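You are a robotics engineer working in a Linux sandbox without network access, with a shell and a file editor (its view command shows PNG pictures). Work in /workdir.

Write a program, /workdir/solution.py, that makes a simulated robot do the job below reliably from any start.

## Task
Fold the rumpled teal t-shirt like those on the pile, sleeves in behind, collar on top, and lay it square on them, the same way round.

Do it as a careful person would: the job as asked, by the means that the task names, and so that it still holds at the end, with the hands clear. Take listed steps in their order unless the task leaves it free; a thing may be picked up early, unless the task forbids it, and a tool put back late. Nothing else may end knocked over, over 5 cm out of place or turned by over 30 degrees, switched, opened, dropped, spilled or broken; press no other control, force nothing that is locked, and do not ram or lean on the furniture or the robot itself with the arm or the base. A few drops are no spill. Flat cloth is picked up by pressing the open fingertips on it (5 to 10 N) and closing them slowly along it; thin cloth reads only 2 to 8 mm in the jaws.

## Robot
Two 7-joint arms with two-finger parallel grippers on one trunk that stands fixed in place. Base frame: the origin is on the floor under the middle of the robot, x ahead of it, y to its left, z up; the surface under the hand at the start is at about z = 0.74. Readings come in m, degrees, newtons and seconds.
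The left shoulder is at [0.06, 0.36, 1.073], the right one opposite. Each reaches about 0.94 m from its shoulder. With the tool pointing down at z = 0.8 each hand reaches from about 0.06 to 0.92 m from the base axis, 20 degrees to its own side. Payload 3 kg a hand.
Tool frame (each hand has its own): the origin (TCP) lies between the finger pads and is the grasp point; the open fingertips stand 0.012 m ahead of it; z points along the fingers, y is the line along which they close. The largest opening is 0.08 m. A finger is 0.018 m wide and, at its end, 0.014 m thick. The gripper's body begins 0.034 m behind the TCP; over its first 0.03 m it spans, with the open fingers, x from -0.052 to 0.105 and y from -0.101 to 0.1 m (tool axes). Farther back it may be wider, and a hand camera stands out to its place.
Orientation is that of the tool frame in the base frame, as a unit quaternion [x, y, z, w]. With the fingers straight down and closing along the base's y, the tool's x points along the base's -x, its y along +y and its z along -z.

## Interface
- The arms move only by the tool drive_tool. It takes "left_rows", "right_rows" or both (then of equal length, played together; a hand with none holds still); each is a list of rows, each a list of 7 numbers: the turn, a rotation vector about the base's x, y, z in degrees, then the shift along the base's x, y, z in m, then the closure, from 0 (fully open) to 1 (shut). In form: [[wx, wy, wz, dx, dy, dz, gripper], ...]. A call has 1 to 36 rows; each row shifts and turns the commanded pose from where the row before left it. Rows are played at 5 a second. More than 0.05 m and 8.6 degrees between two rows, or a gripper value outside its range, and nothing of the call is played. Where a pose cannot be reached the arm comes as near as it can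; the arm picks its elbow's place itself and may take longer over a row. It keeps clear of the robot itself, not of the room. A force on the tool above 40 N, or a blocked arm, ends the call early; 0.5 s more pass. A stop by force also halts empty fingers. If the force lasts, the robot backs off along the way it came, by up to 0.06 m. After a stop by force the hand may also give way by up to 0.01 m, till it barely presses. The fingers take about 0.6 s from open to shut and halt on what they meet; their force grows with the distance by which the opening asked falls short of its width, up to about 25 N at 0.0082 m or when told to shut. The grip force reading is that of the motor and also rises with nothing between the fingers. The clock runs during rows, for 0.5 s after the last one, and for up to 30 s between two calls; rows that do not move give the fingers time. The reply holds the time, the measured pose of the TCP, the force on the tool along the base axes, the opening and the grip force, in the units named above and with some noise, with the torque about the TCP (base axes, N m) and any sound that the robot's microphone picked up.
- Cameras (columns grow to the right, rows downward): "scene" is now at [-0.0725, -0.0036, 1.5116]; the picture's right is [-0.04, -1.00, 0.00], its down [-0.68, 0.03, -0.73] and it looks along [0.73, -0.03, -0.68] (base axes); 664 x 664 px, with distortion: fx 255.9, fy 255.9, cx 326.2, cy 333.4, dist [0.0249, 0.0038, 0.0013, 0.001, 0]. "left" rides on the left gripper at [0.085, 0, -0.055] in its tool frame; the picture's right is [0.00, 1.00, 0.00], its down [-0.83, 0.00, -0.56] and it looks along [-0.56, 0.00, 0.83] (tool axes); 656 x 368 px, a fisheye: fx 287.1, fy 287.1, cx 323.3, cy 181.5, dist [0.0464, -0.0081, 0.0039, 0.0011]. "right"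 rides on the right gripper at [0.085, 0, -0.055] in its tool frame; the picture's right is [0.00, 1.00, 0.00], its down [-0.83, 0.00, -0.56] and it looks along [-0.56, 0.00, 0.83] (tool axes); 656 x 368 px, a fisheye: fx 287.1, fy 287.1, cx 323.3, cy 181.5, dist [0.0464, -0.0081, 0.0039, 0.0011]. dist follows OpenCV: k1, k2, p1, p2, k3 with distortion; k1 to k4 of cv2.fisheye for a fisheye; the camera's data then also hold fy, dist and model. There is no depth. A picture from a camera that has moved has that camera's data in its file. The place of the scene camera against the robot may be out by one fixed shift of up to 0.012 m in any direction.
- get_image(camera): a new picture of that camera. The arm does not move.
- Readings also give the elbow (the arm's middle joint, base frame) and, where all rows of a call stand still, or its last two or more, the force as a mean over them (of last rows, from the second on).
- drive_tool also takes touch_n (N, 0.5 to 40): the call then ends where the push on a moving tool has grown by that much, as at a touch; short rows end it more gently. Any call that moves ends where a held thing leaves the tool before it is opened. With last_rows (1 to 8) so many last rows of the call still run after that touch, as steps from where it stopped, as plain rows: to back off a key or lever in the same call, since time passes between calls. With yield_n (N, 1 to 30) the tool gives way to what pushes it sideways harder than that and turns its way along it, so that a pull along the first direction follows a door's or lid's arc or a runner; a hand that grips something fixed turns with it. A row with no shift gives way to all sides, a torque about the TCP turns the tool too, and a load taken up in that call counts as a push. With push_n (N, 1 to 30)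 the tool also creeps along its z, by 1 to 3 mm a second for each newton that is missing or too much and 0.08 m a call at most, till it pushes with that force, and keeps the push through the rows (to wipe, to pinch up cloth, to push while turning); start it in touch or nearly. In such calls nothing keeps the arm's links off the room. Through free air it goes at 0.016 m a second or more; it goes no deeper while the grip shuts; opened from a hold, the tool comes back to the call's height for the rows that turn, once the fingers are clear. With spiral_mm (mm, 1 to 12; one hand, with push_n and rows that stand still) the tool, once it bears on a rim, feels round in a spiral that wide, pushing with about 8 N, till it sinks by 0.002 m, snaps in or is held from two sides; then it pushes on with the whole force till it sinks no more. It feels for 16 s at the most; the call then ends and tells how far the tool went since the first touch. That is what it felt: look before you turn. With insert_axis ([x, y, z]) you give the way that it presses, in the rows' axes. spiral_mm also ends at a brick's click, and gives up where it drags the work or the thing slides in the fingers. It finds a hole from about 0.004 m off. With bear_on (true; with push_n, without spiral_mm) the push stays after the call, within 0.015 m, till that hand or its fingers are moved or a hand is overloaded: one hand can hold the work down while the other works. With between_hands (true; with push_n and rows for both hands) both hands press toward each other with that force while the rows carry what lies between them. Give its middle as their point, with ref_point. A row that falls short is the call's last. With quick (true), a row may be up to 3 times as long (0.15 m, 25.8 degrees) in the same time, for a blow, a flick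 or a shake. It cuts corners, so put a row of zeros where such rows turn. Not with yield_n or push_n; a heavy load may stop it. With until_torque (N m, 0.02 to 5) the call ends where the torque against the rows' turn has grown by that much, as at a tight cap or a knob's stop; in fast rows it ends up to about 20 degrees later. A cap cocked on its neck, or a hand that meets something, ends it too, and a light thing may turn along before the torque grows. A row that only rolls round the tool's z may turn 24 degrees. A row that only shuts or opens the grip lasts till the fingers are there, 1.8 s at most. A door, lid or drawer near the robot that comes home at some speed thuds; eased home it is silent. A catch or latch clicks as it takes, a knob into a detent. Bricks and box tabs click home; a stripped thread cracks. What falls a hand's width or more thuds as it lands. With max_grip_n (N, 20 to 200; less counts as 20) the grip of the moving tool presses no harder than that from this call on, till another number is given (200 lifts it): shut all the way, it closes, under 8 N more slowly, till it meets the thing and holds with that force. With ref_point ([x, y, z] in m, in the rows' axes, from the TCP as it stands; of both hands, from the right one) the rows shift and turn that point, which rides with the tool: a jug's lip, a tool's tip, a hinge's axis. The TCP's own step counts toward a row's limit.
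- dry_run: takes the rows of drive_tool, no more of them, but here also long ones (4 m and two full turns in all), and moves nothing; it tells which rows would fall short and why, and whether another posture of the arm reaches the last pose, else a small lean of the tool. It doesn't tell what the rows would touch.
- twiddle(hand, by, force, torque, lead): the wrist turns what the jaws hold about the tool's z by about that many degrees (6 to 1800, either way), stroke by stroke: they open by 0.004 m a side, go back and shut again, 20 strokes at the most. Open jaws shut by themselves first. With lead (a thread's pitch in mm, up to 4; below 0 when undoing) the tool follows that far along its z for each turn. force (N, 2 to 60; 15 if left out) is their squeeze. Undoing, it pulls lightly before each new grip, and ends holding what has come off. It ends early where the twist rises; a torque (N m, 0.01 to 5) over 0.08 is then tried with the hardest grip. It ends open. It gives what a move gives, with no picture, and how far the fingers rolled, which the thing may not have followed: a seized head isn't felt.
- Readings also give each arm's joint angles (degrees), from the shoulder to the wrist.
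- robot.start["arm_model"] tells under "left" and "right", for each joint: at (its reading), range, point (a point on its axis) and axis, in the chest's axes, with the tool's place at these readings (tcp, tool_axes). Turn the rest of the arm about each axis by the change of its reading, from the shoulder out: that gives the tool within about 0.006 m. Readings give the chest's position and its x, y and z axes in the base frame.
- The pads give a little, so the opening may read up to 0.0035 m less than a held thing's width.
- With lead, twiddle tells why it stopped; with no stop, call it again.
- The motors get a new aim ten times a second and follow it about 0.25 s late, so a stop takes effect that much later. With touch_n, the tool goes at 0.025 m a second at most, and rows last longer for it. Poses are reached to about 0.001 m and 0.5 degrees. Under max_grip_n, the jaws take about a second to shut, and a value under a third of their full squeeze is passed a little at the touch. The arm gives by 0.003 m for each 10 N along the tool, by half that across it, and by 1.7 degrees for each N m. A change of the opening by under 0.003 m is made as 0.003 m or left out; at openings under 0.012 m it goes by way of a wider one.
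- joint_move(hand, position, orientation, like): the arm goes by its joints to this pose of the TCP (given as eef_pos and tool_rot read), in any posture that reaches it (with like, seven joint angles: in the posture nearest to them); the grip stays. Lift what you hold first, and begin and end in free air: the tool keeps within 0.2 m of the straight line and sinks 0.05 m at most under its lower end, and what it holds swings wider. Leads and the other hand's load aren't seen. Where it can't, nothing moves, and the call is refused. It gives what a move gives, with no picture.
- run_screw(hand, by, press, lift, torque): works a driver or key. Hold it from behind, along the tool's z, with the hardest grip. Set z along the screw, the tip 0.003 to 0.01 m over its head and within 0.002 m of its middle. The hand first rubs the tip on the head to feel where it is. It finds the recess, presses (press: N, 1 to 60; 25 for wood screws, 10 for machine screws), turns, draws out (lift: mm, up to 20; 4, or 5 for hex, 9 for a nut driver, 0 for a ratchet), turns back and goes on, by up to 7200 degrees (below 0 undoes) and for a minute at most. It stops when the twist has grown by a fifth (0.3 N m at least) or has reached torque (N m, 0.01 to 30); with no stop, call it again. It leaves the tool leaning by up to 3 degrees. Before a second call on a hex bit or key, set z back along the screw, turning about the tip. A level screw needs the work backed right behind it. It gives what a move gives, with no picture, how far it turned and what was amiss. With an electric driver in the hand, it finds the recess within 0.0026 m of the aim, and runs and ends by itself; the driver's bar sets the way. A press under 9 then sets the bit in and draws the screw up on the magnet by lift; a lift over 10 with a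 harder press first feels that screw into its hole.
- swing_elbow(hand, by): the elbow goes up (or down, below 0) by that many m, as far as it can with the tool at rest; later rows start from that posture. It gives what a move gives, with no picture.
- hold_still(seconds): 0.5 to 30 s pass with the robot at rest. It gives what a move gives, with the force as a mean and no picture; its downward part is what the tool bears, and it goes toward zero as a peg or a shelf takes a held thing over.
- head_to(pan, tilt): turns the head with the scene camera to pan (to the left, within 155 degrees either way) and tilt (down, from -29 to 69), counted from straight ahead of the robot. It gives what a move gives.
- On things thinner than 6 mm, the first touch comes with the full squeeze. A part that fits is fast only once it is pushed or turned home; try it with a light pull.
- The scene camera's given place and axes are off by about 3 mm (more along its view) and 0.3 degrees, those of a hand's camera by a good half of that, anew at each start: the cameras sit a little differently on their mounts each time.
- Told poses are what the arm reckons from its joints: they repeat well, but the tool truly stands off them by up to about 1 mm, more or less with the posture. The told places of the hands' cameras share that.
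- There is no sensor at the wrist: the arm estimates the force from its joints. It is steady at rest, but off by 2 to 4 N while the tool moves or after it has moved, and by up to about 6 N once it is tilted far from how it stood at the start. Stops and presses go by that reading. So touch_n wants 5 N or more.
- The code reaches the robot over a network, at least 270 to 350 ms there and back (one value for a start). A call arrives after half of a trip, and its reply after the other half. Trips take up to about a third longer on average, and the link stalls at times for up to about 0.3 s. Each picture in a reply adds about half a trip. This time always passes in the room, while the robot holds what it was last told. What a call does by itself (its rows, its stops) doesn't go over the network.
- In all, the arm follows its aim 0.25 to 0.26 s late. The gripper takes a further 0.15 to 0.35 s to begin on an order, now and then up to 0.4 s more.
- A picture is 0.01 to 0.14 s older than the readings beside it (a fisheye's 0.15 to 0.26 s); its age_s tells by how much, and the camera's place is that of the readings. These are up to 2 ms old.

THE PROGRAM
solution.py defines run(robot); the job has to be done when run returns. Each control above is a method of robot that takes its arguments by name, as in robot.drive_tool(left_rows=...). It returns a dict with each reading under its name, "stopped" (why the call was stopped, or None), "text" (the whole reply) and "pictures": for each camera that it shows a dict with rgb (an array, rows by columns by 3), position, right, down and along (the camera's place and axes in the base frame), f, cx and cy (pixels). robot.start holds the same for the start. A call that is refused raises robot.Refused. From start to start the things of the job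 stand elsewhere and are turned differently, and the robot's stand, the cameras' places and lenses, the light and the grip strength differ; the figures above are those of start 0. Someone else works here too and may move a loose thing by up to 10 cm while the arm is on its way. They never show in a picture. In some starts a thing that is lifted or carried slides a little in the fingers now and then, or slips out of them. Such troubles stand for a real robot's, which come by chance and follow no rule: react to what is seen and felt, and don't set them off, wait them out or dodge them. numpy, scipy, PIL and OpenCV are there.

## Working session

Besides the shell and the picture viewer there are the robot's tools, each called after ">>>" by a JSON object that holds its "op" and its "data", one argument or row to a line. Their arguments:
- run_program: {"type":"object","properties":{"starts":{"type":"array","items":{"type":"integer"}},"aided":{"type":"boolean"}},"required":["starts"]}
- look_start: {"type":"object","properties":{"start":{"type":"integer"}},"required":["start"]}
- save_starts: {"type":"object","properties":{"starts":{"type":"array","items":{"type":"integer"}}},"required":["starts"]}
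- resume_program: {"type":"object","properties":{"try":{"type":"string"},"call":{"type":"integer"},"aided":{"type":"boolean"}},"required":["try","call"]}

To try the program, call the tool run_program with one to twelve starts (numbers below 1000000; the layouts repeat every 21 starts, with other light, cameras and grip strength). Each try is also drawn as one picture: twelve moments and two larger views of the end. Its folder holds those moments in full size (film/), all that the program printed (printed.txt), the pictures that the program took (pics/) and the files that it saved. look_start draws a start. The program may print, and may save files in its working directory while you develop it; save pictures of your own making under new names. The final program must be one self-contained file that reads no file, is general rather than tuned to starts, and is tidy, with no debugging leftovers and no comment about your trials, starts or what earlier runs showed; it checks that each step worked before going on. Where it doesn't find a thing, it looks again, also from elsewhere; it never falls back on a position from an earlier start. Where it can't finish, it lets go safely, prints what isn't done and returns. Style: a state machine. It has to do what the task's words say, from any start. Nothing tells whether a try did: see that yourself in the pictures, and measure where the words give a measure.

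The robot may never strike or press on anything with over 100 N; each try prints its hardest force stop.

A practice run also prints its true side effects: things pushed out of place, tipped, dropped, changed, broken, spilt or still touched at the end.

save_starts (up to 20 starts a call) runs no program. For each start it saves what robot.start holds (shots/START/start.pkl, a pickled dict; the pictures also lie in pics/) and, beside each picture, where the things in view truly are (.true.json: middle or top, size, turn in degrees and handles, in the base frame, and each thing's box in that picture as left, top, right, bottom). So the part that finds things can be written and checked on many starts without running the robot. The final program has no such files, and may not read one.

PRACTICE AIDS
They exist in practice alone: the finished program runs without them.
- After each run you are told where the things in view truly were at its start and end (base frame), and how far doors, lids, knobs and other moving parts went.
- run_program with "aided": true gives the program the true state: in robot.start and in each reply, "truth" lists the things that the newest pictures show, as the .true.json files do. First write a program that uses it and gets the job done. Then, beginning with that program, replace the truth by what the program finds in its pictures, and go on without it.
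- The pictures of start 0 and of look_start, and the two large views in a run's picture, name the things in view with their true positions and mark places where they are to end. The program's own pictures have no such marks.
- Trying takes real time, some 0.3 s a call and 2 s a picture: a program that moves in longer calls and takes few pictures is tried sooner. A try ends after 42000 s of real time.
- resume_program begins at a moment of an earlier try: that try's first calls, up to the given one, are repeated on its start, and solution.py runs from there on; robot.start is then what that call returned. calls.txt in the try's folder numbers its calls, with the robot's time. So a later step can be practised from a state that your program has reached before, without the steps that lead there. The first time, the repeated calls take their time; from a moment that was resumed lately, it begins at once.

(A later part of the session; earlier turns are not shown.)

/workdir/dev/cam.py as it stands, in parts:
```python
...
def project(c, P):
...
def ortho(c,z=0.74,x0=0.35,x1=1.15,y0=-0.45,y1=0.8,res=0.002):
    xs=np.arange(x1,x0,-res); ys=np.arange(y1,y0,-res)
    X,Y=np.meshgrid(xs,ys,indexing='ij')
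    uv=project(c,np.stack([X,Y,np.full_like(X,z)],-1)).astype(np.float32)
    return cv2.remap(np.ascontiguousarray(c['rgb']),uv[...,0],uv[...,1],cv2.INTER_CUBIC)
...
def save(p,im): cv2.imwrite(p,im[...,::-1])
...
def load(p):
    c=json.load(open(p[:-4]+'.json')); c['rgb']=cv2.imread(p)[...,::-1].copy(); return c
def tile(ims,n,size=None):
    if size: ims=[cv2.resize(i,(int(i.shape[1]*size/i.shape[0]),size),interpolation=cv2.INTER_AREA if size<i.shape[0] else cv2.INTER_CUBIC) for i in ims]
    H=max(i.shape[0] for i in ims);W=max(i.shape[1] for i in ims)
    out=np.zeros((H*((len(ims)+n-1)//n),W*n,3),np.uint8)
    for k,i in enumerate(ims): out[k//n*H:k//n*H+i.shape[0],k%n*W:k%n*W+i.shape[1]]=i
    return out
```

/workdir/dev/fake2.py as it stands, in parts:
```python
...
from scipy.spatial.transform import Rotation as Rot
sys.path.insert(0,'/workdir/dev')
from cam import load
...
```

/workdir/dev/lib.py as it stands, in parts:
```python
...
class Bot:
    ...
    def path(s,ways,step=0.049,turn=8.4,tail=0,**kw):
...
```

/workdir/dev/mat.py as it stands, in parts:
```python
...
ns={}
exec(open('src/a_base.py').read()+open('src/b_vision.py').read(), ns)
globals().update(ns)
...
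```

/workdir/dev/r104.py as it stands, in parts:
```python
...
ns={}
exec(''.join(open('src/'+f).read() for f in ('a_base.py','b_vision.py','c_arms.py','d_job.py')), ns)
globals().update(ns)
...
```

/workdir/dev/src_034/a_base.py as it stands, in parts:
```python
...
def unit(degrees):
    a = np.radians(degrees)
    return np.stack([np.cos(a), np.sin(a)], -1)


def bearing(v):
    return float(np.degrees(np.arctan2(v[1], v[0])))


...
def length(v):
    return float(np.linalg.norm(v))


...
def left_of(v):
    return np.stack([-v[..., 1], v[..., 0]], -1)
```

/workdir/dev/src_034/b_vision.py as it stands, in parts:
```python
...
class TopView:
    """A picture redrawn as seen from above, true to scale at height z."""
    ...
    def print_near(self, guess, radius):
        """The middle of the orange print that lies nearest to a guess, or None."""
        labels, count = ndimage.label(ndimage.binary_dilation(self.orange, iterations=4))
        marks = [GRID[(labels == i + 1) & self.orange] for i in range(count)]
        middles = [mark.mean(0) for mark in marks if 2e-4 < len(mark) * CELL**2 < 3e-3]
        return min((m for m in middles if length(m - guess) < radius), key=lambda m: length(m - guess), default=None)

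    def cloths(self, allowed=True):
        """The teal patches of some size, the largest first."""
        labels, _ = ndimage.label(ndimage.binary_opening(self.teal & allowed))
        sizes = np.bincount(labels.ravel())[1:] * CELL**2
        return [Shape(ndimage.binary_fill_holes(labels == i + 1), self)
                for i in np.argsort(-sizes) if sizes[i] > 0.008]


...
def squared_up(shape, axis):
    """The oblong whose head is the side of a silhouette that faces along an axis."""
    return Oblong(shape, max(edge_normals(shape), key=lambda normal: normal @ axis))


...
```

>>> {"op": "run_program", "data": {
  "starts": [112,113,114,115,116,117,118,119,120,125,131,132]
}}

```text
start 112: the program ran to its end; ended at 430 s after 159 calls; force stops 0; side effects: none; picture: runs/034_start112/film.png
truly, at the start (base frame, m): teal school t-shirt middle [0.712, -0.005, 0.766], its own corners (two of the hem, then the upper outer ends) [[0.73, -0.011, 0.741], [0.693, 0.045, 0.741], [0.669, 0.08, 0.745], [0.782, -0.075, 0.741]], the middle of its top edge [0.705, 0.11, 0.741], 24% lying open; suede brush middle [0.583, -0.425, 0.76], turned 0.0 degrees; dubbin pot middle [0.533, -0.52, 0.762], turned -80.0 degrees; bootlace box middle [0.633, -0.52, 0.755], turned -5.0 degrees; label feeder middle [0.794, -0.49, 0.777], turned -90.0 degrees; folded school t-shirt middle [0.801, 0.437, 0.771], turned -89.0 degrees
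truly, at the end (base frame, m): teal school t-shirt middle [0.777, 0.434, 0.796], its own corners (two of the hem, then the upper outer ends) [[0.841, 0.471, 0.79], [0.847, 0.414, 0.793], [0.822, 0.48, 0.811], [0.813, 0.411, 0.796]], the middle of its top edge [0.903, 0.424, 0.783], 27% lying open; suede brush middle [0.583, -0.425, 0.76], turned 0.0 degrees; dubbin pot middle [0.533, -0.52, 0.762], turned -80.0 degrees; bootlace box middle [0.633, -0.52, 0.755], turned -5.0 degrees; label feeder middle [0.794, -0.49, 0.777], turned -90.0 degrees; folded school t-shirt middle [0.79, 0.432, 0.771], turned -89.0 degrees; folded school t-shirt middle [0.793, 0.438, 0.75], turned -89.0 degrees; small brown carton left bottom flap middle [0.54, -0.695, 0.748], turned to 0.0 degrees (shut 90.0, open 0.0); small brown carton left wall middle [0.623, -0.695, 0.748], turned to 2.0 degrees (shut 90.0, open 0.0)
truly, parts that move: small brown carton left bottom flap turns from 90 (shut) to 0 (open) degrees: 0 at the start, 0 to 0 on the way, 0 at the end; small brown carton left wall turns from 90 (shut) to 0 (open) degrees: 2 at the start, 2 to 2 on the way, 2 at the end; small brown carton front bottom flap turns from 90 (shut) to 0 (open) degrees: 0 at the start, 0 to 0 on the way, 0 at the end; small brown carton left top flap turns from 90 (shut) to 0 (open) degrees: 0 at the start, 0 to 0 on the way, 0 at the end; small brown carton front top flap turns from 90 (shut) to 0 (open) degrees: 0 at the start, 0 to 0 on the way, 0 at the end; small brown carton back bottom flap turns from 90 (shut) to 0 (open) degrees: 0 at the start, 0 to 0 on the way, 0 at the end
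The shirt lies folded on the pile.

start 113: the program ran to its end; ended at 385 s after 141 calls; force stops 0; side effects: none; picture: runs/034_start113/film.png
truly, at the start (base frame, m): teal school t-shirt middle [0.687, -0.037, 0.766], its own corners (two of the hem, then the upper outer ends) [[0.703, -0.047, 0.741], [0.679, 0.016, 0.741], [0.663, 0.055, 0.745], [0.74, -0.12, 0.741]], the middle of its top edge [0.704, 0.076, 0.741], 24% lying open; suede brush middle [0.533, -0.425, 0.76], turned 0.0 degrees; bootlace box middle [0.583, -0.52, 0.755], turned -5.0 degrees; dubbin pot middle [0.483, -0.52, 0.762], turned -80.0 degrees; label feeder middle [0.744, -0.49, 0.777], turned -90.0 degrees; folded school t-shirt middle [0.751, 0.437, 0.771], turned -89.0 degrees; folded school t-shirt middle [0.749, 0.44, 0.75], turned -91.0 degrees
truly, at the end (base frame, m): teal school t-shirt middle [0.729, 0.444, 0.797], its own corners (two of the hem, then the upper outer ends) [[0.821, 0.464, 0.793], [0.779, 0.385, 0.791], [0.772, 0.5, 0.805], [0.767, 0.415, 0.787]], the middle of its top edge [0.848, 0.464, 0.783], 27% lying open; suede brush middle [0.533, -0.425, 0.76], turned 0.0 degrees; dubbin pot middle [0.483, -0.52, 0.762], turned -80.0 degrees; bootlace box middle [0.583, -0.52, 0.755], turned -5.0 degrees; label feeder middle [0.744, -0.49, 0.777], turned -90.0 degrees; folded school t-shirt middle [0.75, 0.434, 0.771], turned -88.0 degrees; folded school t-shirt middle [0.753, 0.441, 0.75], turned -89.0 degrees; small brown carton left bottom flap middle [0.49, -0.695, 0.748], turned to 0.0 degrees (shut 90.0, open 0.0); small brown carton left wall middle [0.573, -0.695, 0.748], turned to 2.0 degrees (shut 90.0, open 0.0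)
truly, parts that move: small brown carton left bottom flap turns from 90 (shut) to 0 (open) degrees: 0 at the start, 0 to 0 on the way, 0 at the end; small brown carton left wall turns from 90 (shut) to 0 (open) degrees: 2 at the start, 2 to 2 on the way, 2 at the end; small brown carton front bottom flap turns from 90 (shut) to 0 (open) degrees: 0 at the start, 0 to 0 on the way, 0 at the end; small brown carton left top flap turns from 90 (shut) to 0 (open) degrees: 0 at the start, 0 to 0 on the way, 0 at the end; small brown carton front top flap turns from 90 (shut) to 0 (open) degrees: 0 at the start, 0 to 0 on the way, 0 at the end; small brown carton back bottom flap turns from 90 (shut) to 0 (open) degrees: 0 at the start, 0 to 0 on the way, 0 at the end
The shirt lies folded on the pile.

start 114: the program ran to its end; ended at 352 s after 132 calls; force stops 0; side effects: none; picture: runs/034_start114/film.png
truly, at the start (base frame, m): teal school t-shirt middle [0.655, 0.017, 0.766], its own corners (two of the hem, then the upper outer ends) [[0.673, 0.013, 0.741], [0.631, 0.065, 0.741], [0.604, 0.097, 0.745], [0.731, -0.045, 0.741]], the middle of its top edge [0.636, 0.131, 0.741], 24% lying open; folded school t-shirt middle [0.751, 0.437, 0.771], turned -89.0 degrees; folded school t-shirt middle [0.749, 0.44, 0.75], turned -91.0 degrees; suede brush middle [0.533, -0.425, 0.76], turned 0.0 degrees
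truly, at the end (base frame, m): teal school t-shirt middle [0.739, 0.427, 0.797], its own corners (two of the hem, then the upper outer ends) [[0.839, 0.478, 0.794], [0.832, 0.394, 0.791], [0.785, 0.459, 0.803], [0.778, 0.402, 0.795]], the middle of its top edge [0.846, 0.429, 0.783], 25% lying open; suede brush middle [0.533, -0.425, 0.76], turned 0.0 degrees; dubbin pot middle [0.483, -0.52, 0.762], turned -80.0 degrees; bootlace box middle [0.583, -0.52, 0.755], turned -5.0 degrees; label feeder middle [0.744, -0.49, 0.777], turned -90.0 degrees; folded school t-shirt middle [0.749, 0.43, 0.771], turned -88.0 degrees; folded school t-shirt middle [0.751, 0.437, 0.75], turned -88.0 degrees; small brown carton left bottom flap middle [0.491, -0.695, 0.748], turned to 0.0 degrees (shut 90.0, open 0.0); small brown carton left wall middle [0.573, -0.695, 0.748], turned to 2.0 degrees (shut 90.0, open 0.0)
truly, parts that move: small brown carton left bottom flap turns from 90 (shut) to 0 (open) degrees: 0 at the start, 0 to 0 on the way, 0 at the end; small brown carton left wall turns from 90 (shut) to 0 (open) degrees: 2 at the start, 2 to 2 on the way, 2 at the end; small brown carton front bottom flap turns from 90 (shut) to 0 (open) degrees: 0 at the start, 0 to 0 on the way, 0 at the end; small brown carton left top flap turns from 90 (shut) to 0 (open) degrees: 0 at the start, 0 to 0 on the way, 0 at the end; small brown carton front top flap turns from 90 (shut) to 0 (open) degrees: 0 at the start, 0 to 0 on the way, 0 at the end; small brown carton back bottom flap turns from 90 (shut) to 0 (open) degrees: 0 at the start, 0 to 0 on the way, 0 at the end
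The shirt lies folded on the pile.

start 115: the program ran to its end; ended at 369 s after 131 calls; force stops 0; side effects: none; picture: runs/034_start115/film.png
truly, at the start (base frame, m): teal school t-shirt middle [0.711, -0.034, 0.766], its own corners (two of the hem, then the upper outer ends) [[0.726, -0.045, 0.741], [0.711, 0.02, 0.741], [0.7, 0.061, 0.745], [0.753, -0.123, 0.741]], the middle of its top edge [0.744, 0.076, 0.741], 24% lying open; suede brush middle [0.583, -0.425, 0.76], turned 0.0 degrees; folded school t-shirt middle [0.801, 0.437, 0.771], turned -89.0 degrees; dubbin pot middle [0.533, -0.52, 0.762], turned -80.0 degrees; folded school t-shirt middle [0.799, 0.44, 0.75], turned -91.0 degrees; bootlace box middle [0.633, -0.52, 0.755], turned -5.0 degrees
truly, at the end (base frame, m): teal school t-shirt middle [0.772, 0.432, 0.798], its own corners (two of the hem, then the upper outer ends) [[0.863, 0.477, 0.783], [0.811, 0.409, 0.788], [0.838, 0.476, 0.8], [0.828, 0.389, 0.783]], the middle of its top edge [0.901, 0.436, 0.783], 28% lying open; suede brush middle [0.583, -0.425, 0.76], turned 0.0 degrees; dubbin pot middle [0.533, -0.52, 0.762], turned -80.0 degrees; bootlace box middle [0.633, -0.52, 0.755], turned -5.0 degrees; label feeder middle [0.794, -0.49, 0.777], turned -90.0 degrees; folded school t-shirt middle [0.792, 0.434, 0.771], turned -88.0 degrees; folded school t-shirt middle [0.795, 0.441, 0.75], turned -89.0 degrees; small brown carton left bottom flap middle [0.54, -0.695, 0.748], turned to 0.0 degrees (shut 90.0, open 0.0); small brown carton left wall middle [0.623, -0.695, 0.748], turned to 2.0 degrees (shut 90.0, open 0.0)
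truly, parts that move: small brown carton left bottom flap turns from 90 (shut) to 0 (open) degrees: 0 at the start, 0 to 0 on the way, 0 at the end; small brown carton left wall turns from 90 (shut) to 0 (open) degrees: 2 at the start, 2 to 2 on the way, 2 at the end; small brown carton front bottom flap turns from 90 (shut) to 0 (open) degrees: 0 at the start, 0 to 0 on the way, 0 at the end; small brown carton left top flap turns from 90 (shut) to 0 (open) degrees: 0 at the start, 0 to 0 on the way, 0 at the end; small brown carton front top flap turns from 90 (shut) to 0 (open) degrees: 0 at the start, 0 to 0 on the way, 0 at the end; small brown carton back bottom flap turns from 90 (shut) to 0 (open) degrees: 0 at the start, 0 to 0 on the way, 0 at the end
The shirt lies folded on the pile.

start 116: the program ran to its end; ended at 347 s after 129 calls; force stops 0; side effects: none; picture: runs/034_start116/film.png
truly, at the start (base frame, m): teal school t-shirt middle [0.703, 0.033, 0.766], its own corners (two of the hem, then the upper outer ends) [[0.718, 0.022, 0.741], [0.703, 0.087, 0.741], [0.693, 0.128, 0.745], [0.744, -0.057, 0.741]], the middle of its top edge [0.737, 0.143, 0.741], 24% lying open; suede brush middle [0.583, -0.425, 0.76], turned 0.0 degrees; dubbin pot middle [0.533, -0.52, 0.762], turned -80.0 degrees; bootlace box middle [0.633, -0.52, 0.755], turned -5.0 degrees
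truly, at the end (base frame, m): teal school t-shirt middle [0.769, 0.428, 0.797], its own corners (two of the hem, then the upper outer ends) [[0.849, 0.49, 0.783], [0.828, 0.397, 0.783], [0.83, 0.458, 0.804], [0.816, 0.43, 0.784]], the middle of its top edge [0.896, 0.417, 0.783], 29% lying open; suede brush middle [0.583, -0.425, 0.76], turned 0.0 degrees; dubbin pot middle [0.533, -0.52, 0.762], turned -80.0 degrees; bootlace box middle [0.633, -0.52, 0.755], turned -5.0 degrees; folded school t-shirt middle [0.789, 0.431, 0.771], turned -88.0 degrees; label feeder middle [0.794, -0.49, 0.777], turned -90.0 degrees; folded school t-shirt middle [0.792, 0.438, 0.75], turned -89.0 degrees; small brown carton left bottom flap middle [0.54, -0.695, 0.748], turned to 0.0 degrees (shut 90.0, open 0.0); small brown carton left wall middle [0.623, -0.695, 0.748], turned to 2.0 degrees (shut 90.0, open 0.0)
truly, parts that move: small brown carton left bottom flap turns from 90 (shut) to 0 (open) degrees: 0 at the start, 0 to 0 on the way, 0 at the end; small brown carton left wall turns from 90 (shut) to 0 (open) degrees: 2 at the start, 2 to 2 on the way, 2 at the end; small brown carton front bottom flap turns from 90 (shut) to 0 (open) degrees: 0 at the start, 0 to 0 on the way, 0 at the end; small brown carton left top flap turns from 90 (shut) to 0 (open) degrees: 0 at the start, 0 to 0 on the way, 0 at the end; small brown carton front top flap turns from 90 (shut) to 0 (open) degrees: 0 at the start, 0 to 0 on the way, 0 at the end; small brown carton back bottom flap turns from 90 (shut) to 0 (open) degrees: 0 at the start, 0 to 0 on the way, 0 at the end
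The shirt lies folded on the pile.

start 117: the program ran to its end; ended at 329 s after 123 calls; force stops 0; side effects: none; picture: runs/034_start117/film.png
truly, at the start (base frame, m): teal school t-shirt middle [0.691, 0.158, 0.766], its own corners (two of the hem, then the upper outer ends) [[0.709, 0.157, 0.741], [0.661, 0.203, 0.741], [0.629, 0.231, 0.745], [0.775, 0.106, 0.741]], the middle of its top edge [0.658, 0.269, 0.741], 24% lying open; folded school t-shirt middle [0.751, 0.537, 0.771], turned -89.0 degrees; folded school t-shirt middle [0.749, 0.54, 0.75], turned -91.0 degrees; suede brush middle [0.533, -0.325, 0.76], turned 0.0 degrees
truly, at the end (base frame, m): teal school t-shirt middle [0.737, 0.526, 0.797], its own corners (two of the hem, then the upper outer ends) [[0.841, 0.551, 0.79], [0.8, 0.511, 0.788], [0.758, 0.573, 0.809], [0.763, 0.481, 0.791]], the middle of its top edge [0.855, 0.538, 0.784], 25% lying open; suede brush middle [0.533, -0.325, 0.76], turned 0.0 degrees; dubbin pot middle [0.483, -0.42, 0.762], turned -80.0 degrees; bootlace box middle [0.583, -0.42, 0.755], turned -5.0 degrees; label feeder middle [0.744, -0.39, 0.777], turned -90.0 degrees; small brown carton left bottom flap middle [0.49, -0.595, 0.748], turned to 0.0 degrees (shut 90.0, open 0.0); small brown carton left wall middle [0.573, -0.595, 0.748], turned to 2.0 degrees (shut 90.0, open 0.0); folded school t-shirt middle [0.746, 0.532, 0.771], turned -88.0 degrees; folded school t-shirt middle [0.75, 0.538, 0.75], turned -89.0 degrees; small brown carton front bottom flap middle [0.486, -0.63, 0.742], turned to 0.0 degrees (shut 90.0, open 0.0); small brown carton left top flap middle [0.655, -0.595, 0.748], turned to 0.0 degrees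 (shut 90.0, open 0.0); small brown carton middle [0.573, -0.63, 0.742], turned -90.0 degrees; small brown carton front top flap middle [0.659, -0.63, 0.742], turned to 0.0 degrees (shut 90.0, open 0.0)
truly, parts that move: small brown carton left bottom flap turns from 90 (shut) to 0 (open) degrees: 0 at the start, 0 to 0 on the way, 0 at the end; small brown carton left wall turns from 90 (shut) to 0 (open) degrees: 2 at the start, 2 to 2 on the way, 2 at the end; small brown carton front bottom flap turns from 90 (shut) to 0 (open) degrees: 0 at the start, 0 to 0 on the way, 0 at the end; small brown carton left top flap turns from 90 (shut) to 0 (open) degrees: 0 at the start, 0 to 0 on the way, 0 at the end; small brown carton front top flap turns from 90 (shut) to 0 (open) degrees: 0 at the start, 0 to 0 on the way, 0 at the end; small brown carton back bottom flap turns from 90 (shut) to 0 (open) degrees: 0 at the start, 0 to 0 on the way, 0 at the end; small brown carton back wall turns from 90 (shut) to 0 (open) degrees: 178 at the start, 178 to 178 on the way, 178 at the end; small brown carton back top flap turns from 90 (shut) to 0 (open) degrees: 0 at the start, 0 to 0 on the way, 0 at the end
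The shirt lies folded on the pile.

start 118: the program ran to its end; ended at 401 s after 150 calls; force stops 0; side effects: none; picture: runs/034_start118/film.png
truly, at the start (base frame, m): teal school t-shirt middle [0.714, -0.02, 0.766], its own corners (two of the hem, then the upper outer ends) [[0.731, -0.027, 0.741], [0.699, 0.032, 0.741], [0.678, 0.068, 0.745], [0.778, -0.095, 0.741]], the middle of its top edge [0.717, 0.095, 0.741], 24% lying open; suede brush middle [0.533, -0.425, 0.76], turned 0.0 degrees; folded school t-shirt middle [0.751, 0.437, 0.771], turned -89.0 degrees; folded school t-shirt middle [0.749, 0.44, 0.75], turned -91.0 degrees; dubbin pot middle [0.483, -0.52, 0.762], turned -80.0 degrees; bootlace box middle [0.583, -0.52, 0.755], turned -5.0 degrees; label feeder middle [0.744, -0.49, 0.777], turned -90.0 degrees
truly, at the end (base frame, m): teal school t-shirt middle [0.732, 0.437, 0.796], its own corners (two of the hem, then the upper outer ends) [[0.827, 0.485, 0.785], [0.791, 0.399, 0.783], [0.789, 0.477, 0.802], [0.768, 0.395, 0.797]], the middle of its top edge [0.852, 0.453, 0.783], 27% lying open; suede brush middle [0.533, -0.425, 0.76], turned 0.0 degrees; dubbin pot middle [0.483, -0.52, 0.762], turned -80.0 degrees; bootlace box middle [0.583, -0.52, 0.755], turned -5.0 degrees; label feeder middle [0.744, -0.49, 0.777], turned -90.0 degrees; folded school t-shirt middle [0.746, 0.433, 0.771], turned -88.0 degrees; folded school t-shirt middle [0.749, 0.44, 0.75], turned -89.0 degrees; small brown carton left bottom flap middle [0.49, -0.695, 0.748], turned to 0.0 degrees (shut 90.0, open 0.0); small brown carton left wall middle [0.573, -0.695, 0.748], turned to 2.0 degrees (shut 90.0, open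 0.0)
truly, parts that move: small brown carton left bottom flap turns from 90 (shut) to 0 (open) degrees: 0 at the start, 0 to 0 on the way, 0 at the end; small brown carton left wall turns from 90 (shut) to 0 (open) degrees: 2 at the start, 2 to 2 on the way, 2 at the end; small brown carton front bottom flap turns from 90 (shut) to 0 (open) degrees: 0 at the start, 0 to 0 on the way, 0 at the end; small brown carton left top flap turns from 90 (shut) to 0 (open) degrees: 0 at the start, 0 to 0 on the way, 0 at the end; small brown carton front top flap turns from 90 (shut) to 0 (open) degrees: 0 at the start, 0 to 0 on the way, 0 at the end; small brown carton back bottom flap turns from 90 (shut) to 0 (open) degrees: 0 at the start, 0 to 0 on the way, 0 at the end
The shirt lies folded on the pile.

start 119: the program ran to its end; ended at 349 s after 129 calls; force stops 0; side effects: none; picture: runs/034_start119/film.png
truly, at the start (base frame, m): teal school t-shirt middle [0.719, 0.039, 0.766], its own corners (two of the hem, then the upper outer ends) [[0.734, 0.027, 0.741], [0.717, 0.092, 0.741], [0.706, 0.133, 0.745], [0.762, -0.05, 0.741]], the middle of its top edge [0.75, 0.149, 0.741], 24% lying open; suede brush middle [0.533, -0.425, 0.76], turned 0.0 degrees; dubbin pot middle [0.483, -0.52, 0.762], turned -80.0 degrees; bootlace box middle [0.583, -0.52, 0.755], turned -5.0 degrees; folded school t-shirt middle [0.751, 0.437, 0.771], turned -89.0 degrees; folded school t-shirt middle [0.749, 0.44, 0.75], turned -91.0 degrees; label feeder middle [0.744, -0.49, 0.777], turned -90.0 degrees
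truly, at the end (base frame, m): teal school t-shirt middle [0.736, 0.44, 0.795], its own corners (two of the hem, then the upper outer ends) [[0.819, 0.469, 0.801], [0.827, 0.419, 0.789], [0.771, 0.479, 0.798], [0.764, 0.393, 0.797]], the middle of its top edge [0.851, 0.452, 0.783], 27% lying open; suede brush middle [0.533, -0.425, 0.76], turned 0.0 degrees; dubbin pot middle [0.483, -0.52, 0.762], turned -80.0 degrees; bootlace box middle [0.583, -0.52, 0.755], turned -5.0 degrees; label feeder middle [0.744, -0.49, 0.777], turned -90.0 degrees; folded school t-shirt middle [0.748, 0.433, 0.771], turned -88.0 degrees; folded school t-shirt middle [0.751, 0.44, 0.75], turned -89.0 degrees; small brown carton left bottom flap middle [0.491, -0.695, 0.748], turned to 0.0 degrees (shut 90.0, open 0.0); small brown carton left wall middle [0.573, -0.695, 0.748], turned to 2.0 degrees (shut 90.0, open 0.0)
truly, parts that move: small brown carton left bottom flap turns from 90 (shut) to 0 (open) degrees: 0 at the start, 0 to 0 on the way, 0 at the end; small brown carton left wall turns from 90 (shut) to 0 (open) degrees: 2 at the start, 2 to 2 on the way, 2 at the end; small brown carton front bottom flap turns from 90 (shut) to 0 (open) degrees: 0 at the start, 0 to 0 on the way, 0 at the end; small brown carton left top flap turns from 90 (shut) to 0 (open) degrees: 0 at the start, 0 to 0 on the way, 0 at the end; small brown carton front top flap turns from 90 (shut) to 0 (open) degrees: 0 at the start, 0 to 0 on the way, 0 at the end; small brown carton back bottom flap turns from 90 (shut) to 0 (open) degrees: 0 at the start, 0 to 0 on the way, 0 at the end
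The shirt lies folded on the pile.

start 120: the program ran to its end; ended at 348 s after 130 calls; force stops 0; side effects: none; picture: runs/034_start120/film.png
truly, at the start (base frame, m): teal school t-shirt middle [0.708, 0.084, 0.766], its own corners (two of the hem, then the upper outer ends) [[0.723, 0.072, 0.741], [0.71, 0.138, 0.741], [0.702, 0.179, 0.745], [0.746, -0.007, 0.741]], the middle of its top edge [0.747, 0.193, 0.741], 24% lying open; folded school t-shirt middle [0.751, 0.437, 0.771], turned -89.0 degrees; folded school t-shirt middle [0.749, 0.44, 0.75], turned -91.0 degrees; suede brush middle [0.533, -0.425, 0.76], turned 0.0 degrees; label feeder middle [0.744, -0.49, 0.777], turned -90.0 degrees
truly, at the end (base frame, m): teal school t-shirt middle [0.734, 0.443, 0.796], its own corners (two of the hem, then the upper outer ends) [[0.835, 0.483, 0.786], [0.797, 0.414, 0.783], [0.775, 0.501, 0.804], [0.758, 0.378, 0.798]], the middle of its top edge [0.852, 0.467, 0.783], 27% lying open; suede brush middle [0.533, -0.425, 0.76], turned 0.0 degrees; dubbin pot middle [0.483, -0.52, 0.762], turned -80.0 degrees; bootlace box middle [0.583, -0.52, 0.755], turned -5.0 degrees; label feeder middle [0.744, -0.49, 0.777], turned -90.0 degrees; folded school t-shirt middle [0.75, 0.437, 0.771], turned -88.0 degrees; folded school t-shirt middle [0.753, 0.443, 0.75], turned -89.0 degrees; small brown carton left bottom flap middle [0.49, -0.695, 0.748], turned to 0.0 degrees (shut 90.0, open 0.0); small brown carton left wall middle [0.573, -0.695, 0.748], turned to 2.0 degrees (shut 90.0, open 0.0)
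truly, parts that move: small brown carton left bottom flap turns from 90 (shut) to 0 (open) degrees: 0 at the start, 0 to 0 on the way, 0 at the end; small brown carton left wall turns from 90 (shut) to 0 (open) degrees: 2 at the start, 2 to 2 on the way, 2 at the end; small brown carton front bottom flap turns from 90 (shut) to 0 (open) degrees: 0 at the start, 0 to 0 on the way, 0 at the end; small brown carton left top flap turns from 90 (shut) to 0 (open) degrees: 0 at the start, 0 to 0 on the way, 0 at the end; small brown carton front top flap turns from 90 (shut) to 0 (open) degrees: 0 at the start, 0 to 0 on the way, 0 at the end; small brown carton back bottom flap turns from 90 (shut) to 0 (open) degrees: 0 at the start, 0 to 0 on the way, 0 at the end
The shirt lies folded on the pile.

start 125: the program ran to its end; ended at 810 s after 294 calls; force stops 0; side effects: none; picture: runs/034_start125/film.png
truly, at the start (base frame, m): teal school t-shirt middle [0.725, 0.061, 0.766], its own corners (two of the hem, then the upper outer ends) [[0.739, 0.048, 0.741], [0.731, 0.114, 0.741], [0.725, 0.156, 0.745], [0.756, -0.033, 0.741]], the middle of its top edge [0.771, 0.167, 0.741], 24% lying open; suede brush middle [0.583, -0.325, 0.76], turned 0.0 degrees; dubbin pot middle [0.533, -0.42, 0.762], turned -80.0 degrees; bootlace box middle [0.633, -0.42, 0.755], turned -5.0 degrees; folded school t-shirt middle [0.801, 0.537, 0.771], turned -89.0 degrees; label feeder middle [0.794, -0.39, 0.777], turned -90.0 degrees; folded school t-shirt middle [0.799, 0.54, 0.75], turned -91.0 degrees
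truly, at the end (base frame, m): teal school t-shirt middle [0.784, 0.531, 0.797], its own corners (two of the hem, then the upper outer ends) [[0.852, 0.611, 0.783], [0.818, 0.502, 0.793], [0.843, 0.576, 0.797], [0.821, 0.518, 0.794]], the middle of its top edge [0.912, 0.537, 0.783], 29% lying open; suede brush middle [0.583, -0.325, 0.76], turned 0.0 degrees; dubbin pot middle [0.533, -0.42, 0.762], turned -80.0 degrees; bootlace box middle [0.633, -0.42, 0.755], turned -5.0 degrees; label feeder middle [0.794, -0.39, 0.777], turned -90.0 degrees; small brown carton left bottom flap middle [0.54, -0.595, 0.748], turned to 0.0 degrees (shut 90.0, open 0.0); small brown carton left wall middle [0.623, -0.595, 0.748], turned to 2.0 degrees (shut 90.0, open 0.0); folded school t-shirt middle [0.8, 0.531, 0.771], turned -89.0 degrees; folded school t-shirt middle [0.802, 0.537, 0.75], turned -89.0 degrees; small brown carton front bottom flap middle [0.536, -0.63, 0.742], turned to 0.0 degrees (shut 90.0, open 0.0); small brown carton left top flap middle [0.705, -0.595, 0.748], turned to 0.0 degrees (shut 90.0, open 0.0); small brown carton middle [0.623, -0.63, 0.742], turned -90.0 degrees; small brown carton front top flap middle [0.709, -0.63, 0.742], turned to 0.0 degrees (shut 90.0, open 0.0)
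truly, parts that move: small brown carton left bottom flap turns from 90 (shut) to 0 (open) degrees: 0 at the start, 0 to 0 on the way, 0 at the end; small brown carton left wall turns from 90 (shut) to 0 (open) degrees: 2 at the start, 2 to 2 on the way, 2 at the end; small brown carton front bottom flap turns from 90 (shut) to 0 (open) degrees: 0 at the start, 0 to 0 on the way, 0 at the end; small brown carton left top flap turns from 90 (shut) to 0 (open) degrees: 0 at the start, 0 to 0 on the way, 0 at the end; small brown carton front top flap turns from 90 (shut) to 0 (open) degrees: 0 at the start, 0 to 0 on the way, 0 at the end; small brown carton back bottom flap turns from 90 (shut) to 0 (open) degrees: 0 at the start, 0 to 0 on the way, 0 at the end; small brown carton back wall turns from 90 (shut) to 0 (open) degrees: 178 at the start, 178 to 178 on the way, 178 at the end; small brown carton back top flap turns from 90 (shut) to 0 (open) degrees: 0 at the start, 0 to 0 on the way, 0 at the end
The shirt lies folded on the pile.

start 131: the program ran to its end; ended at 351 s after 126 calls; force stops 0; side effects: none; picture: runs/034_start131/film.png
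truly, at the start (base frame, m): teal school t-shirt middle [0.658, 0.116, 0.766], its own corners (two of the hem, then the upper outer ends) [[0.676, 0.11, 0.741], [0.64, 0.166, 0.741], [0.616, 0.201, 0.745], [0.727, 0.045, 0.741]], the middle of its top edge [0.653, 0.231, 0.741], 24% lying open; suede brush middle [0.533, -0.375, 0.76], turned 0.0 degrees; label feeder middle [0.744, -0.44, 0.777], turned -90.0 degrees; folded school t-shirt middle [0.751, 0.487, 0.771], turned -89.0 degrees; bootlace box middle [0.583, -0.47, 0.755], turned -5.0 degrees; folded school t-shirt middle [0.749, 0.49, 0.75], turned -91.0 degrees; dubbin pot middle [0.483, -0.47, 0.762], turned -80.0 degrees
truly, at the end (base frame, m): teal school t-shirt middle [0.73, 0.48, 0.796], its own corners (two of the hem, then the upper outer ends) [[0.821, 0.509, 0.788], [0.798, 0.455, 0.797], [0.77, 0.526, 0.798], [0.762, 0.42, 0.794]], the middle of its top edge [0.849, 0.498, 0.783], 26% lying open; suede brush middle [0.533, -0.375, 0.76], turned 0.0 degrees; dubbin pot middle [0.483, -0.47, 0.762], turned -80.0 degrees; bootlace box middle [0.583, -0.47, 0.755], turned -5.0 degrees; label feeder middle [0.744, -0.44, 0.777], turned -90.0 degrees; folded school t-shirt middle [0.747, 0.483, 0.771], turned -88.0 degrees; folded school t-shirt middle [0.75, 0.489, 0.75], turned -89.0 degrees; small brown carton left bottom flap middle [0.49, -0.645, 0.748], turned to 0.0 degrees (shut 90.0, open 0.0); small brown carton left wall middle [0.573, -0.645, 0.748], turned to 2.0 degrees (shut 90.0, open 0.0); small brown carton left top flap middle [0.655, -0.645, 0.748], turned to 0.0 degrees (shut 90.0, open 0.0); small brown carton front bottom flap middle [0.486, -0.68, 0.742], turned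 to 0.0 degrees (shut 90.0, open 0.0); small brown carton middle [0.573, -0.68, 0.742], turned -90.0 degrees
truly, parts that move: small brown carton left bottom flap turns from 90 (shut) to 0 (open) degrees: 0 at the start, 0 to 0 on the way, 0 at the end; small brown carton left wall turns from 90 (shut) to 0 (open) degrees: 2 at the start, 2 to 2 on the way, 2 at the end; small brown carton left top flap turns from 90 (shut) to 0 (open) degrees: 0 at the start, 0 to 0 on the way, 0 at the end; small brown carton front bottom flap turns from 90 (shut) to 0 (open) degrees: 0 at the start, 0 to 0 on the way, 0 at the end; small brown carton front top flap turns from 90 (shut) to 0 (open) degrees: 0 at the start, 0 to 0 on the way, 0 at the end; small brown carton back bottom flap turns from 90 (shut) to 0 (open) degrees: 0 at the start, 0 to 0 on the way, 0 at the end; small brown carton back wall turns from 90 (shut) to 0 (open) degrees: 178 at the start, 178 to 178 on the way, 178 at the end
The shirt lies folded on the pile.

start 132: the program ran to its end; ended at 362 s after 131 calls; force stops 0; side effects: none; picture: runs/034_start132/film.png
truly, at the start (base frame, m): teal school t-shirt middle [0.727, 0.164, 0.766], its own corners (two of the hem, then the upper outer ends) [[0.744, 0.156, 0.741], [0.714, 0.216, 0.741], [0.695, 0.253, 0.745], [0.788, 0.087, 0.741]], the middle of its top edge [0.734, 0.279, 0.741], 24% lying open; suede brush middle [0.583, -0.325, 0.76], turned 0.0 degrees; dubbin pot middle [0.533, -0.42, 0.762], turned -80.0 degrees; bootlace box middle [0.633, -0.42, 0.755], turned -5.0 degrees; label feeder middle [0.794, -0.39, 0.777], turned -90.0 degrees
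truly, at the end (base frame, m): teal school t-shirt middle [0.784, 0.527, 0.797], its own corners (two of the hem, then the upper outer ends) [[0.864, 0.552, 0.783], [0.839, 0.501, 0.784], [0.842, 0.579, 0.803], [0.828, 0.499, 0.789]], the middle of its top edge [0.905, 0.518, 0.783], 27% lying open; suede brush middle [0.583, -0.325, 0.76], turned 0.0 degrees; dubbin pot middle [0.533, -0.42, 0.762], turned -80.0 degrees; bootlace box middle [0.633, -0.42, 0.755], turned -5.0 degrees; label feeder middle [0.794, -0.39, 0.777], turned -90.0 degrees; small brown carton left bottom flap middle [0.54, -0.595, 0.748], turned to 0.0 degrees (shut 90.0, open 0.0); small brown carton left wall middle [0.623, -0.595, 0.748], turned to 2.0 degrees (shut 90.0, open 0.0); folded school t-shirt middle [0.801, 0.531, 0.771], turned -88.0 degrees; folded school t-shirt middle [0.803, 0.536, 0.75], turned -89.0 degrees; small brown carton front bottom flap middle [0.536, -0.63, 0.742], turned to 0.0 degrees (shut 90.0, open 0.0); small brown carton left top flap middle [0.705, -0.595, 0.748], turned to 0.0 degrees (shut 90.0, open 0.0); small brown carton middle [0.623, -0.63, 0.742], turned -90.0 degrees; small brown carton front top flap middle [0.709, -0.63, 0.742], turned to 0.0 degrees (shut 90.0, open 0.0)
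truly, parts that move: small brown carton left bottom flap turns from 90 (shut) to 0 (open) degrees: 0 at the start, 0 to 0 on the way, 0 at the end; small brown carton left wall turns from 90 (shut) to 0 (open) degrees: 2 at the start, 2 to 2 on the way, 2 at the end; small brown carton front bottom flap turns from 90 (shut) to 0 (open) degrees: 0 at the start, 0 to 0 on the way, 0 at the end; small brown carton left top flap turns from 90 (shut) to 0 (open) degrees: 0 at the start, 0 to 0 on the way, 0 at the end; small brown carton front top flap turns from 90 (shut) to 0 (open) degrees: 0 at the start, 0 to 0 on the way, 0 at the end; small brown carton back bottom flap turns from 90 (shut) to 0 (open) degrees: 0 at the start, 0 to 0 on the way, 0 at the end; small brown carton back wall turns from 90 (shut) to 0 (open) degrees: 178 at the start, 178 to 178 on the way, 178 at the end; small brown carton back top flap turns from 90 (shut) to 0 (open) degrees: 0 at the start, 0 to 0 on the way, 0 at the end
The shirt lies folded on the pile.
```

```bash
cd /workdir/dev; md5sum ../solution.py ../runs/034_start112/solution.py; cat > end.py <<'E'
import sys,glob,re,cv2; sys.path.insert(0,'/workdir/dev')
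import cam, numpy as np
np.set_printoptions(suppress=True,precision=1,linewidth=200)
ns={}
exec(''.join(open('/workdir/dev/src/'+f).read() for f in ('a_base.py','b_vision.py','c_arms.py','d_job.py')), ns)
globals().update(ns)
# start: top pile shirt (x,y,turn), teal middle, neck  -- true end values
T={112:((0.79,0.432,1),(0.777,0.434),(0.903,0.424)),113:((0.75,0.434,2),(0.729,0.444),(0.848,0.464)),114:((0.749,0.43,2),(0.739,0.427),(0.846,0.429)),
115:((0.792,0.434,2),(0.772,0.432),(0.901,0.436)),116:((0.789,0.431,2),(0.769,0.428),(0.896,0.417)),117:((0.746,0.532,2),(0.737,0.526),(0.855,0.538)),
118:((0.746,0.433,2),(0.732,0.437),(0.852,0.453)),119:((0.748,0.433,2),(0.736,0.44),(0.851,0.452)),120:((0.75,0.437,2),(0.734,0.443),(0.852,0.467)),
125:((0.8,0.531,1),(0.784,0.531),(0.912,0.537)),131:((0.747,0.483,2),(0.73,0.48),(0.849,0.498)),132:((0.801,0.531,2),(0.784,0.527),(0.905,0.518))}
ims=[]
for k,(p,m,n) in T.items():
    d='/workdir/runs/034_start%d'%k
    c=cam.load(sorted(glob.glob(d+'/pics/*_left.png'))[-1]); ax=unit(p[2]); C=np.array(p[:2]); R=np.array([ax,left_of(ax)])
    v=TopView(c,0.795); sh=min(v.cloths(),key=lambda s:length(s.centre-C)); L=(sh.outline-C)@R.T; b=squared_up(sh,ax)
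    pr=TopView(c,0.812).print_near(C,0.1)
    print(k,'beyond pile edges mm (foot,right,head,left)',1000*np.r_[-L.min(0)-[0.1145,0.0945],L.max(0)-[0.1145,0.0945]],'size',1000*np.array([b.length,*b.widths]),'turn %.1f'%(bearing(b.axis)-p[2]),
          'mid',1000*(np.array(m)-C)@R.T,'neck',1000*(np.array(n)-C)@R.T,'print',1000*(pr-C)@R.T,'|',open(d+'/printed.txt').read().replace('\n',' / '))
    r=0.0008; im=cam.ortho(c,0.795,C[0]-0.15,C[0]+0.15,C[1]-0.14,C[1]+0.14,r)[:375,:350].copy()
    for g,col in ((0,(255,255,0)),(0.025,(255,0,0))):
        Q=C+(np.array([[1,1],[1,-1],[-1,-1],[-1,1]])*[0.1145+g,0.0945+g])@R
        cv2.polylines(im,[np.round(((C+[0.15,0.14]-Q)/r)[:,::-1]).astype(np.int32)],True,col,1)
    cv2.putText(im,str(k),(5,15),0,0.5,(0,0,255),1); ims.append(im)
cam.save('o.png',cam.tile(ims,4))
E
python3 end.py
```

```text
9970ed0cee5c360879fc16145eb45cd6  ../solution.py
9970ed0cee5c360879fc16145eb45cd6  ../runs/034_start112/solution.py
112 beyond pile edges mm (foot,right,head,left) [-0.  -5.2  2.3 -5.7] size [231.2 171.3 177.9] turn -0.7 mid [-13.    2.2] neck [112.8 -10. ] print [ 3.9 -4.5] | The shirt lies folded on the pile. / 
113 beyond pile edges mm (foot,right,head,left) [ 0.5 -6.1 -9.3 11.3] size [219.1 177.5 190. ] turn 1.0 mid [-20.6  10.7] neck [99.  26.6] print [-21.4  15.7] | The shirt lies folded on the pile. / 
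114 beyond pile edges mm (foot,right,head,left) [-3.4 -0.4 -7.9 -8.9] size [217.7 175.1 178.4] turn -0.1 mid [-10.1  -2.6] neck [96.9 -4.4] print [-16.   -4.9] | The shirt lies folded on the pile. / 
115 beyond pile edges mm (foot,right,head,left) [3.4 4.1 1.5 2.9] size [231.4 174.5 193.7] turn -2.1 mid [-20.1  -1.3] neck [109.   -1.8] print [-6.8  5.3] | The shirt lies folded on the pile. / 
116 beyond pile edges mm (foot,right,head,left) [ 6.6  7.3 -0.3 -3.9] size [231.8 180.  191.1] turn -1.3 mid [-20.1  -2.3] neck [106.4 -17.7] print [ -4.8 -10.8] | The shirt lies folded on the pile. / 
117 beyond pile edges mm (foot,right,head,left) [-5.4  3.5  1.8 -7.8] size [226.7 178.4 177.2] turn -1.4 mid [-9.2 -5.7] neck [109.1   2.2] print [-4.  -0.3] | The shirt lies folded on the pile. / 
118 beyond pile edges mm (foot,right,head,left) [ 0.  -5.6 -3.7  3.4] size [224.5 173.9 189.5] turn 0.1 mid [-13.9   4.5] neck [106.6  16.3] print [-9.  11.2] | The shirt lies folded on the pile. / 
119 beyond pile edges mm (foot,right,head,left) [-2.1 -8.7 -5.7  8.3] size [220.7 179.1 186. ] turn 1.3 mid [-11.7   7.4] neck [103.6  15.4] print [-12.   13.6] | The shirt lies folded on the pile. / 
120 beyond pile edges mm (foot,right,head,left) [ -0.6 -10.6  -5.2   5.7] size [223.3 178.1 185.6] turn 0.1 mid [-15.8   6.6] neck [103.   26.4] print [-16.5  19.5] | The shirt lies folded on the pile. / 
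125 beyond pile edges mm (foot,right,head,left) [2.8 4.6 4.7 1.8] size [235.2 170.4 193.6] turn 0.8 mid [-16.    0.3] neck [112.1   4. ] print [ 0.5 -4.7] | The shirt lies folded on the pile. / 
131 beyond pile edges mm (foot,right,head,left) [ 0.  -1.  -8.9 -0.1] size [220.7 179.  175.2] turn -1.6 mid [-17.1  -2.4] neck [102.5  11.4] print [-15.3   9.6] | The shirt lies folded on the pile. / 
132 beyond pile edges mm (foot,right,head,left) [ 3.5  8.8 -4.3 -4.2] size [224.2 170.5 190. ] turn -4.5 mid [-17.1  -3.4] neck [103.5 -16.6] print [-11.2  -6.3] | The shirt lies folded on the pile. / 
```

View /workdir/dev/o.png

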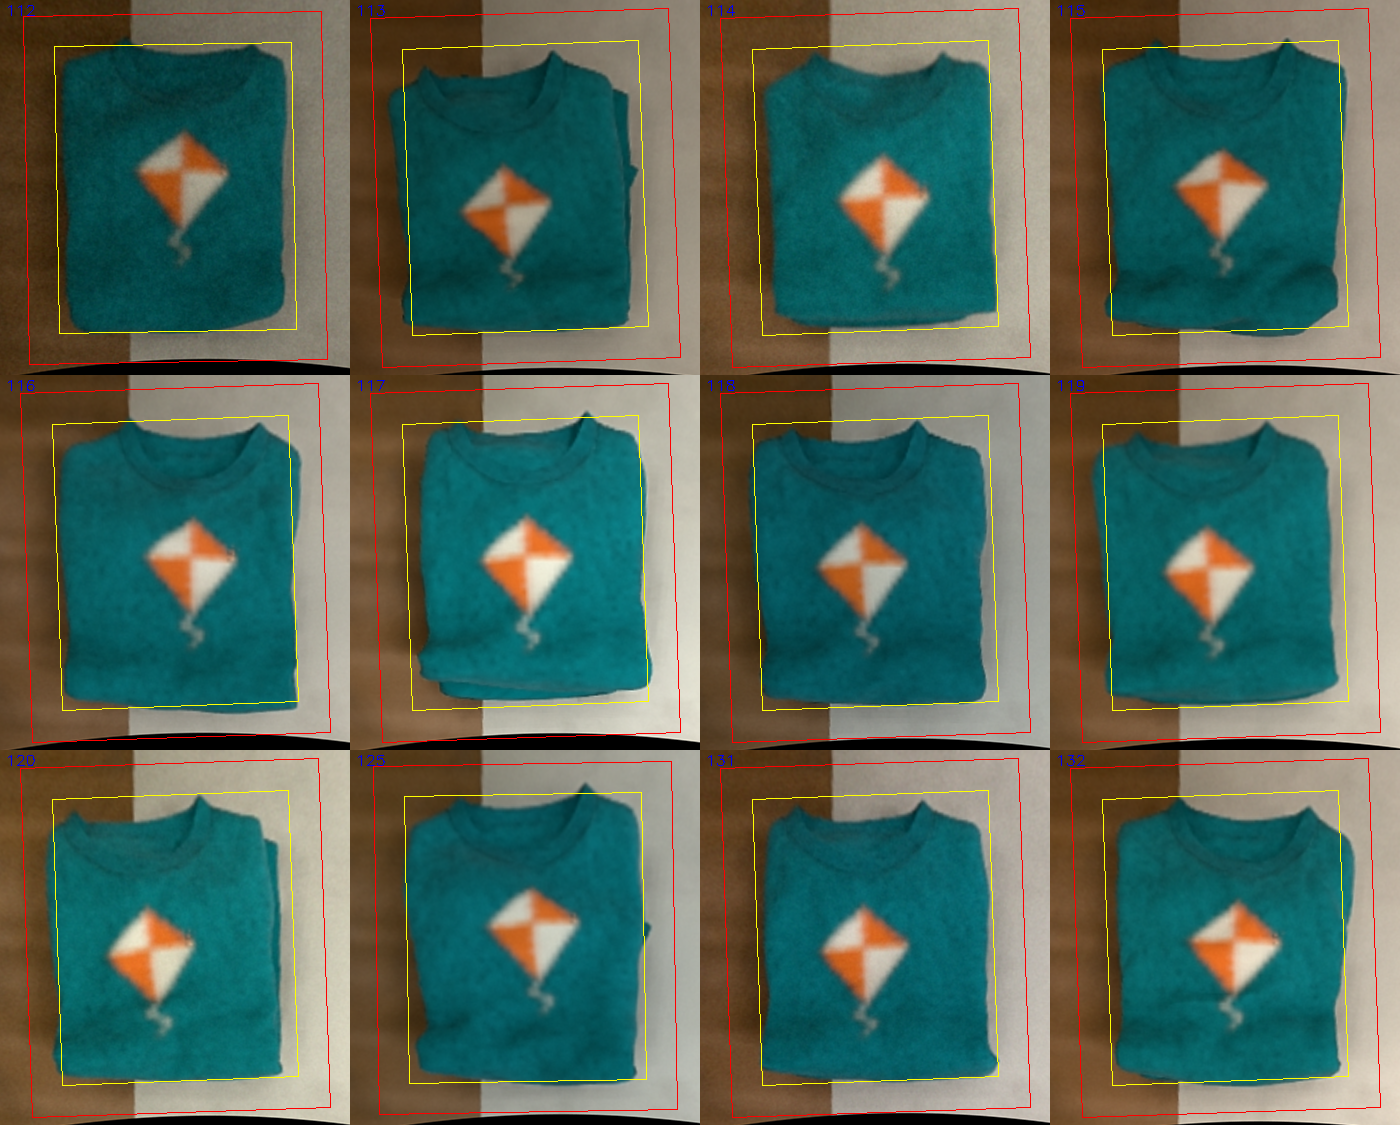

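```bash
cd /workdir/dev; cat > /tmp/a.py <<'E'
import sys,glob,cv2; sys.path.insert(0,'/workdir/dev')
import cam, numpy as np
def crop(c,P,r,n=340):
    u,v=cam.project(c,np.array(P)).astype(int); im=cv2.copyMakeBorder(c['rgb'],r,r,r,r,0); return cv2.resize(im[v:v+2*r,u:u+2*r],(n,n),interpolation=cv2.INTER_CUBIC)
ims=[]
for d in sorted(glob.glob('/workdir/runs/034_start*')):
    fs=sorted(glob.glob(d+'/pics/*.png')); i=max(j for j,f in enumerate(fs) if 'right' in f)
    x,y=cam.load(fs[i-1])['position'][:2]
    im=crop(cam.load(fs[i]),[x+0.078,y+0.03,0.79],88); cv2.putText(im,d[-3:],(5,15),0,0.5,(255,0,0),1); ims.append(im)
cam.save('o.png',cam.tile(ims,4))
ims=[]
for f in sorted(glob.glob('/workdir/runs/034_start125/pics/*.png'))[3:]:
    if 'scene' in f: continue
    im=cam.ortho(cam.load(f),0.75,0.48,1.0,-0.3,0.66,0.004); cv2.putText(im,f.split('/')[-1][:-4],(3,12),0,0.4,(255,0,0),1); ims.append(im)
cam.save('o1.png',cam.tile(ims,6))
E
python3 /tmp/a.py
```

```text
(no output)
```

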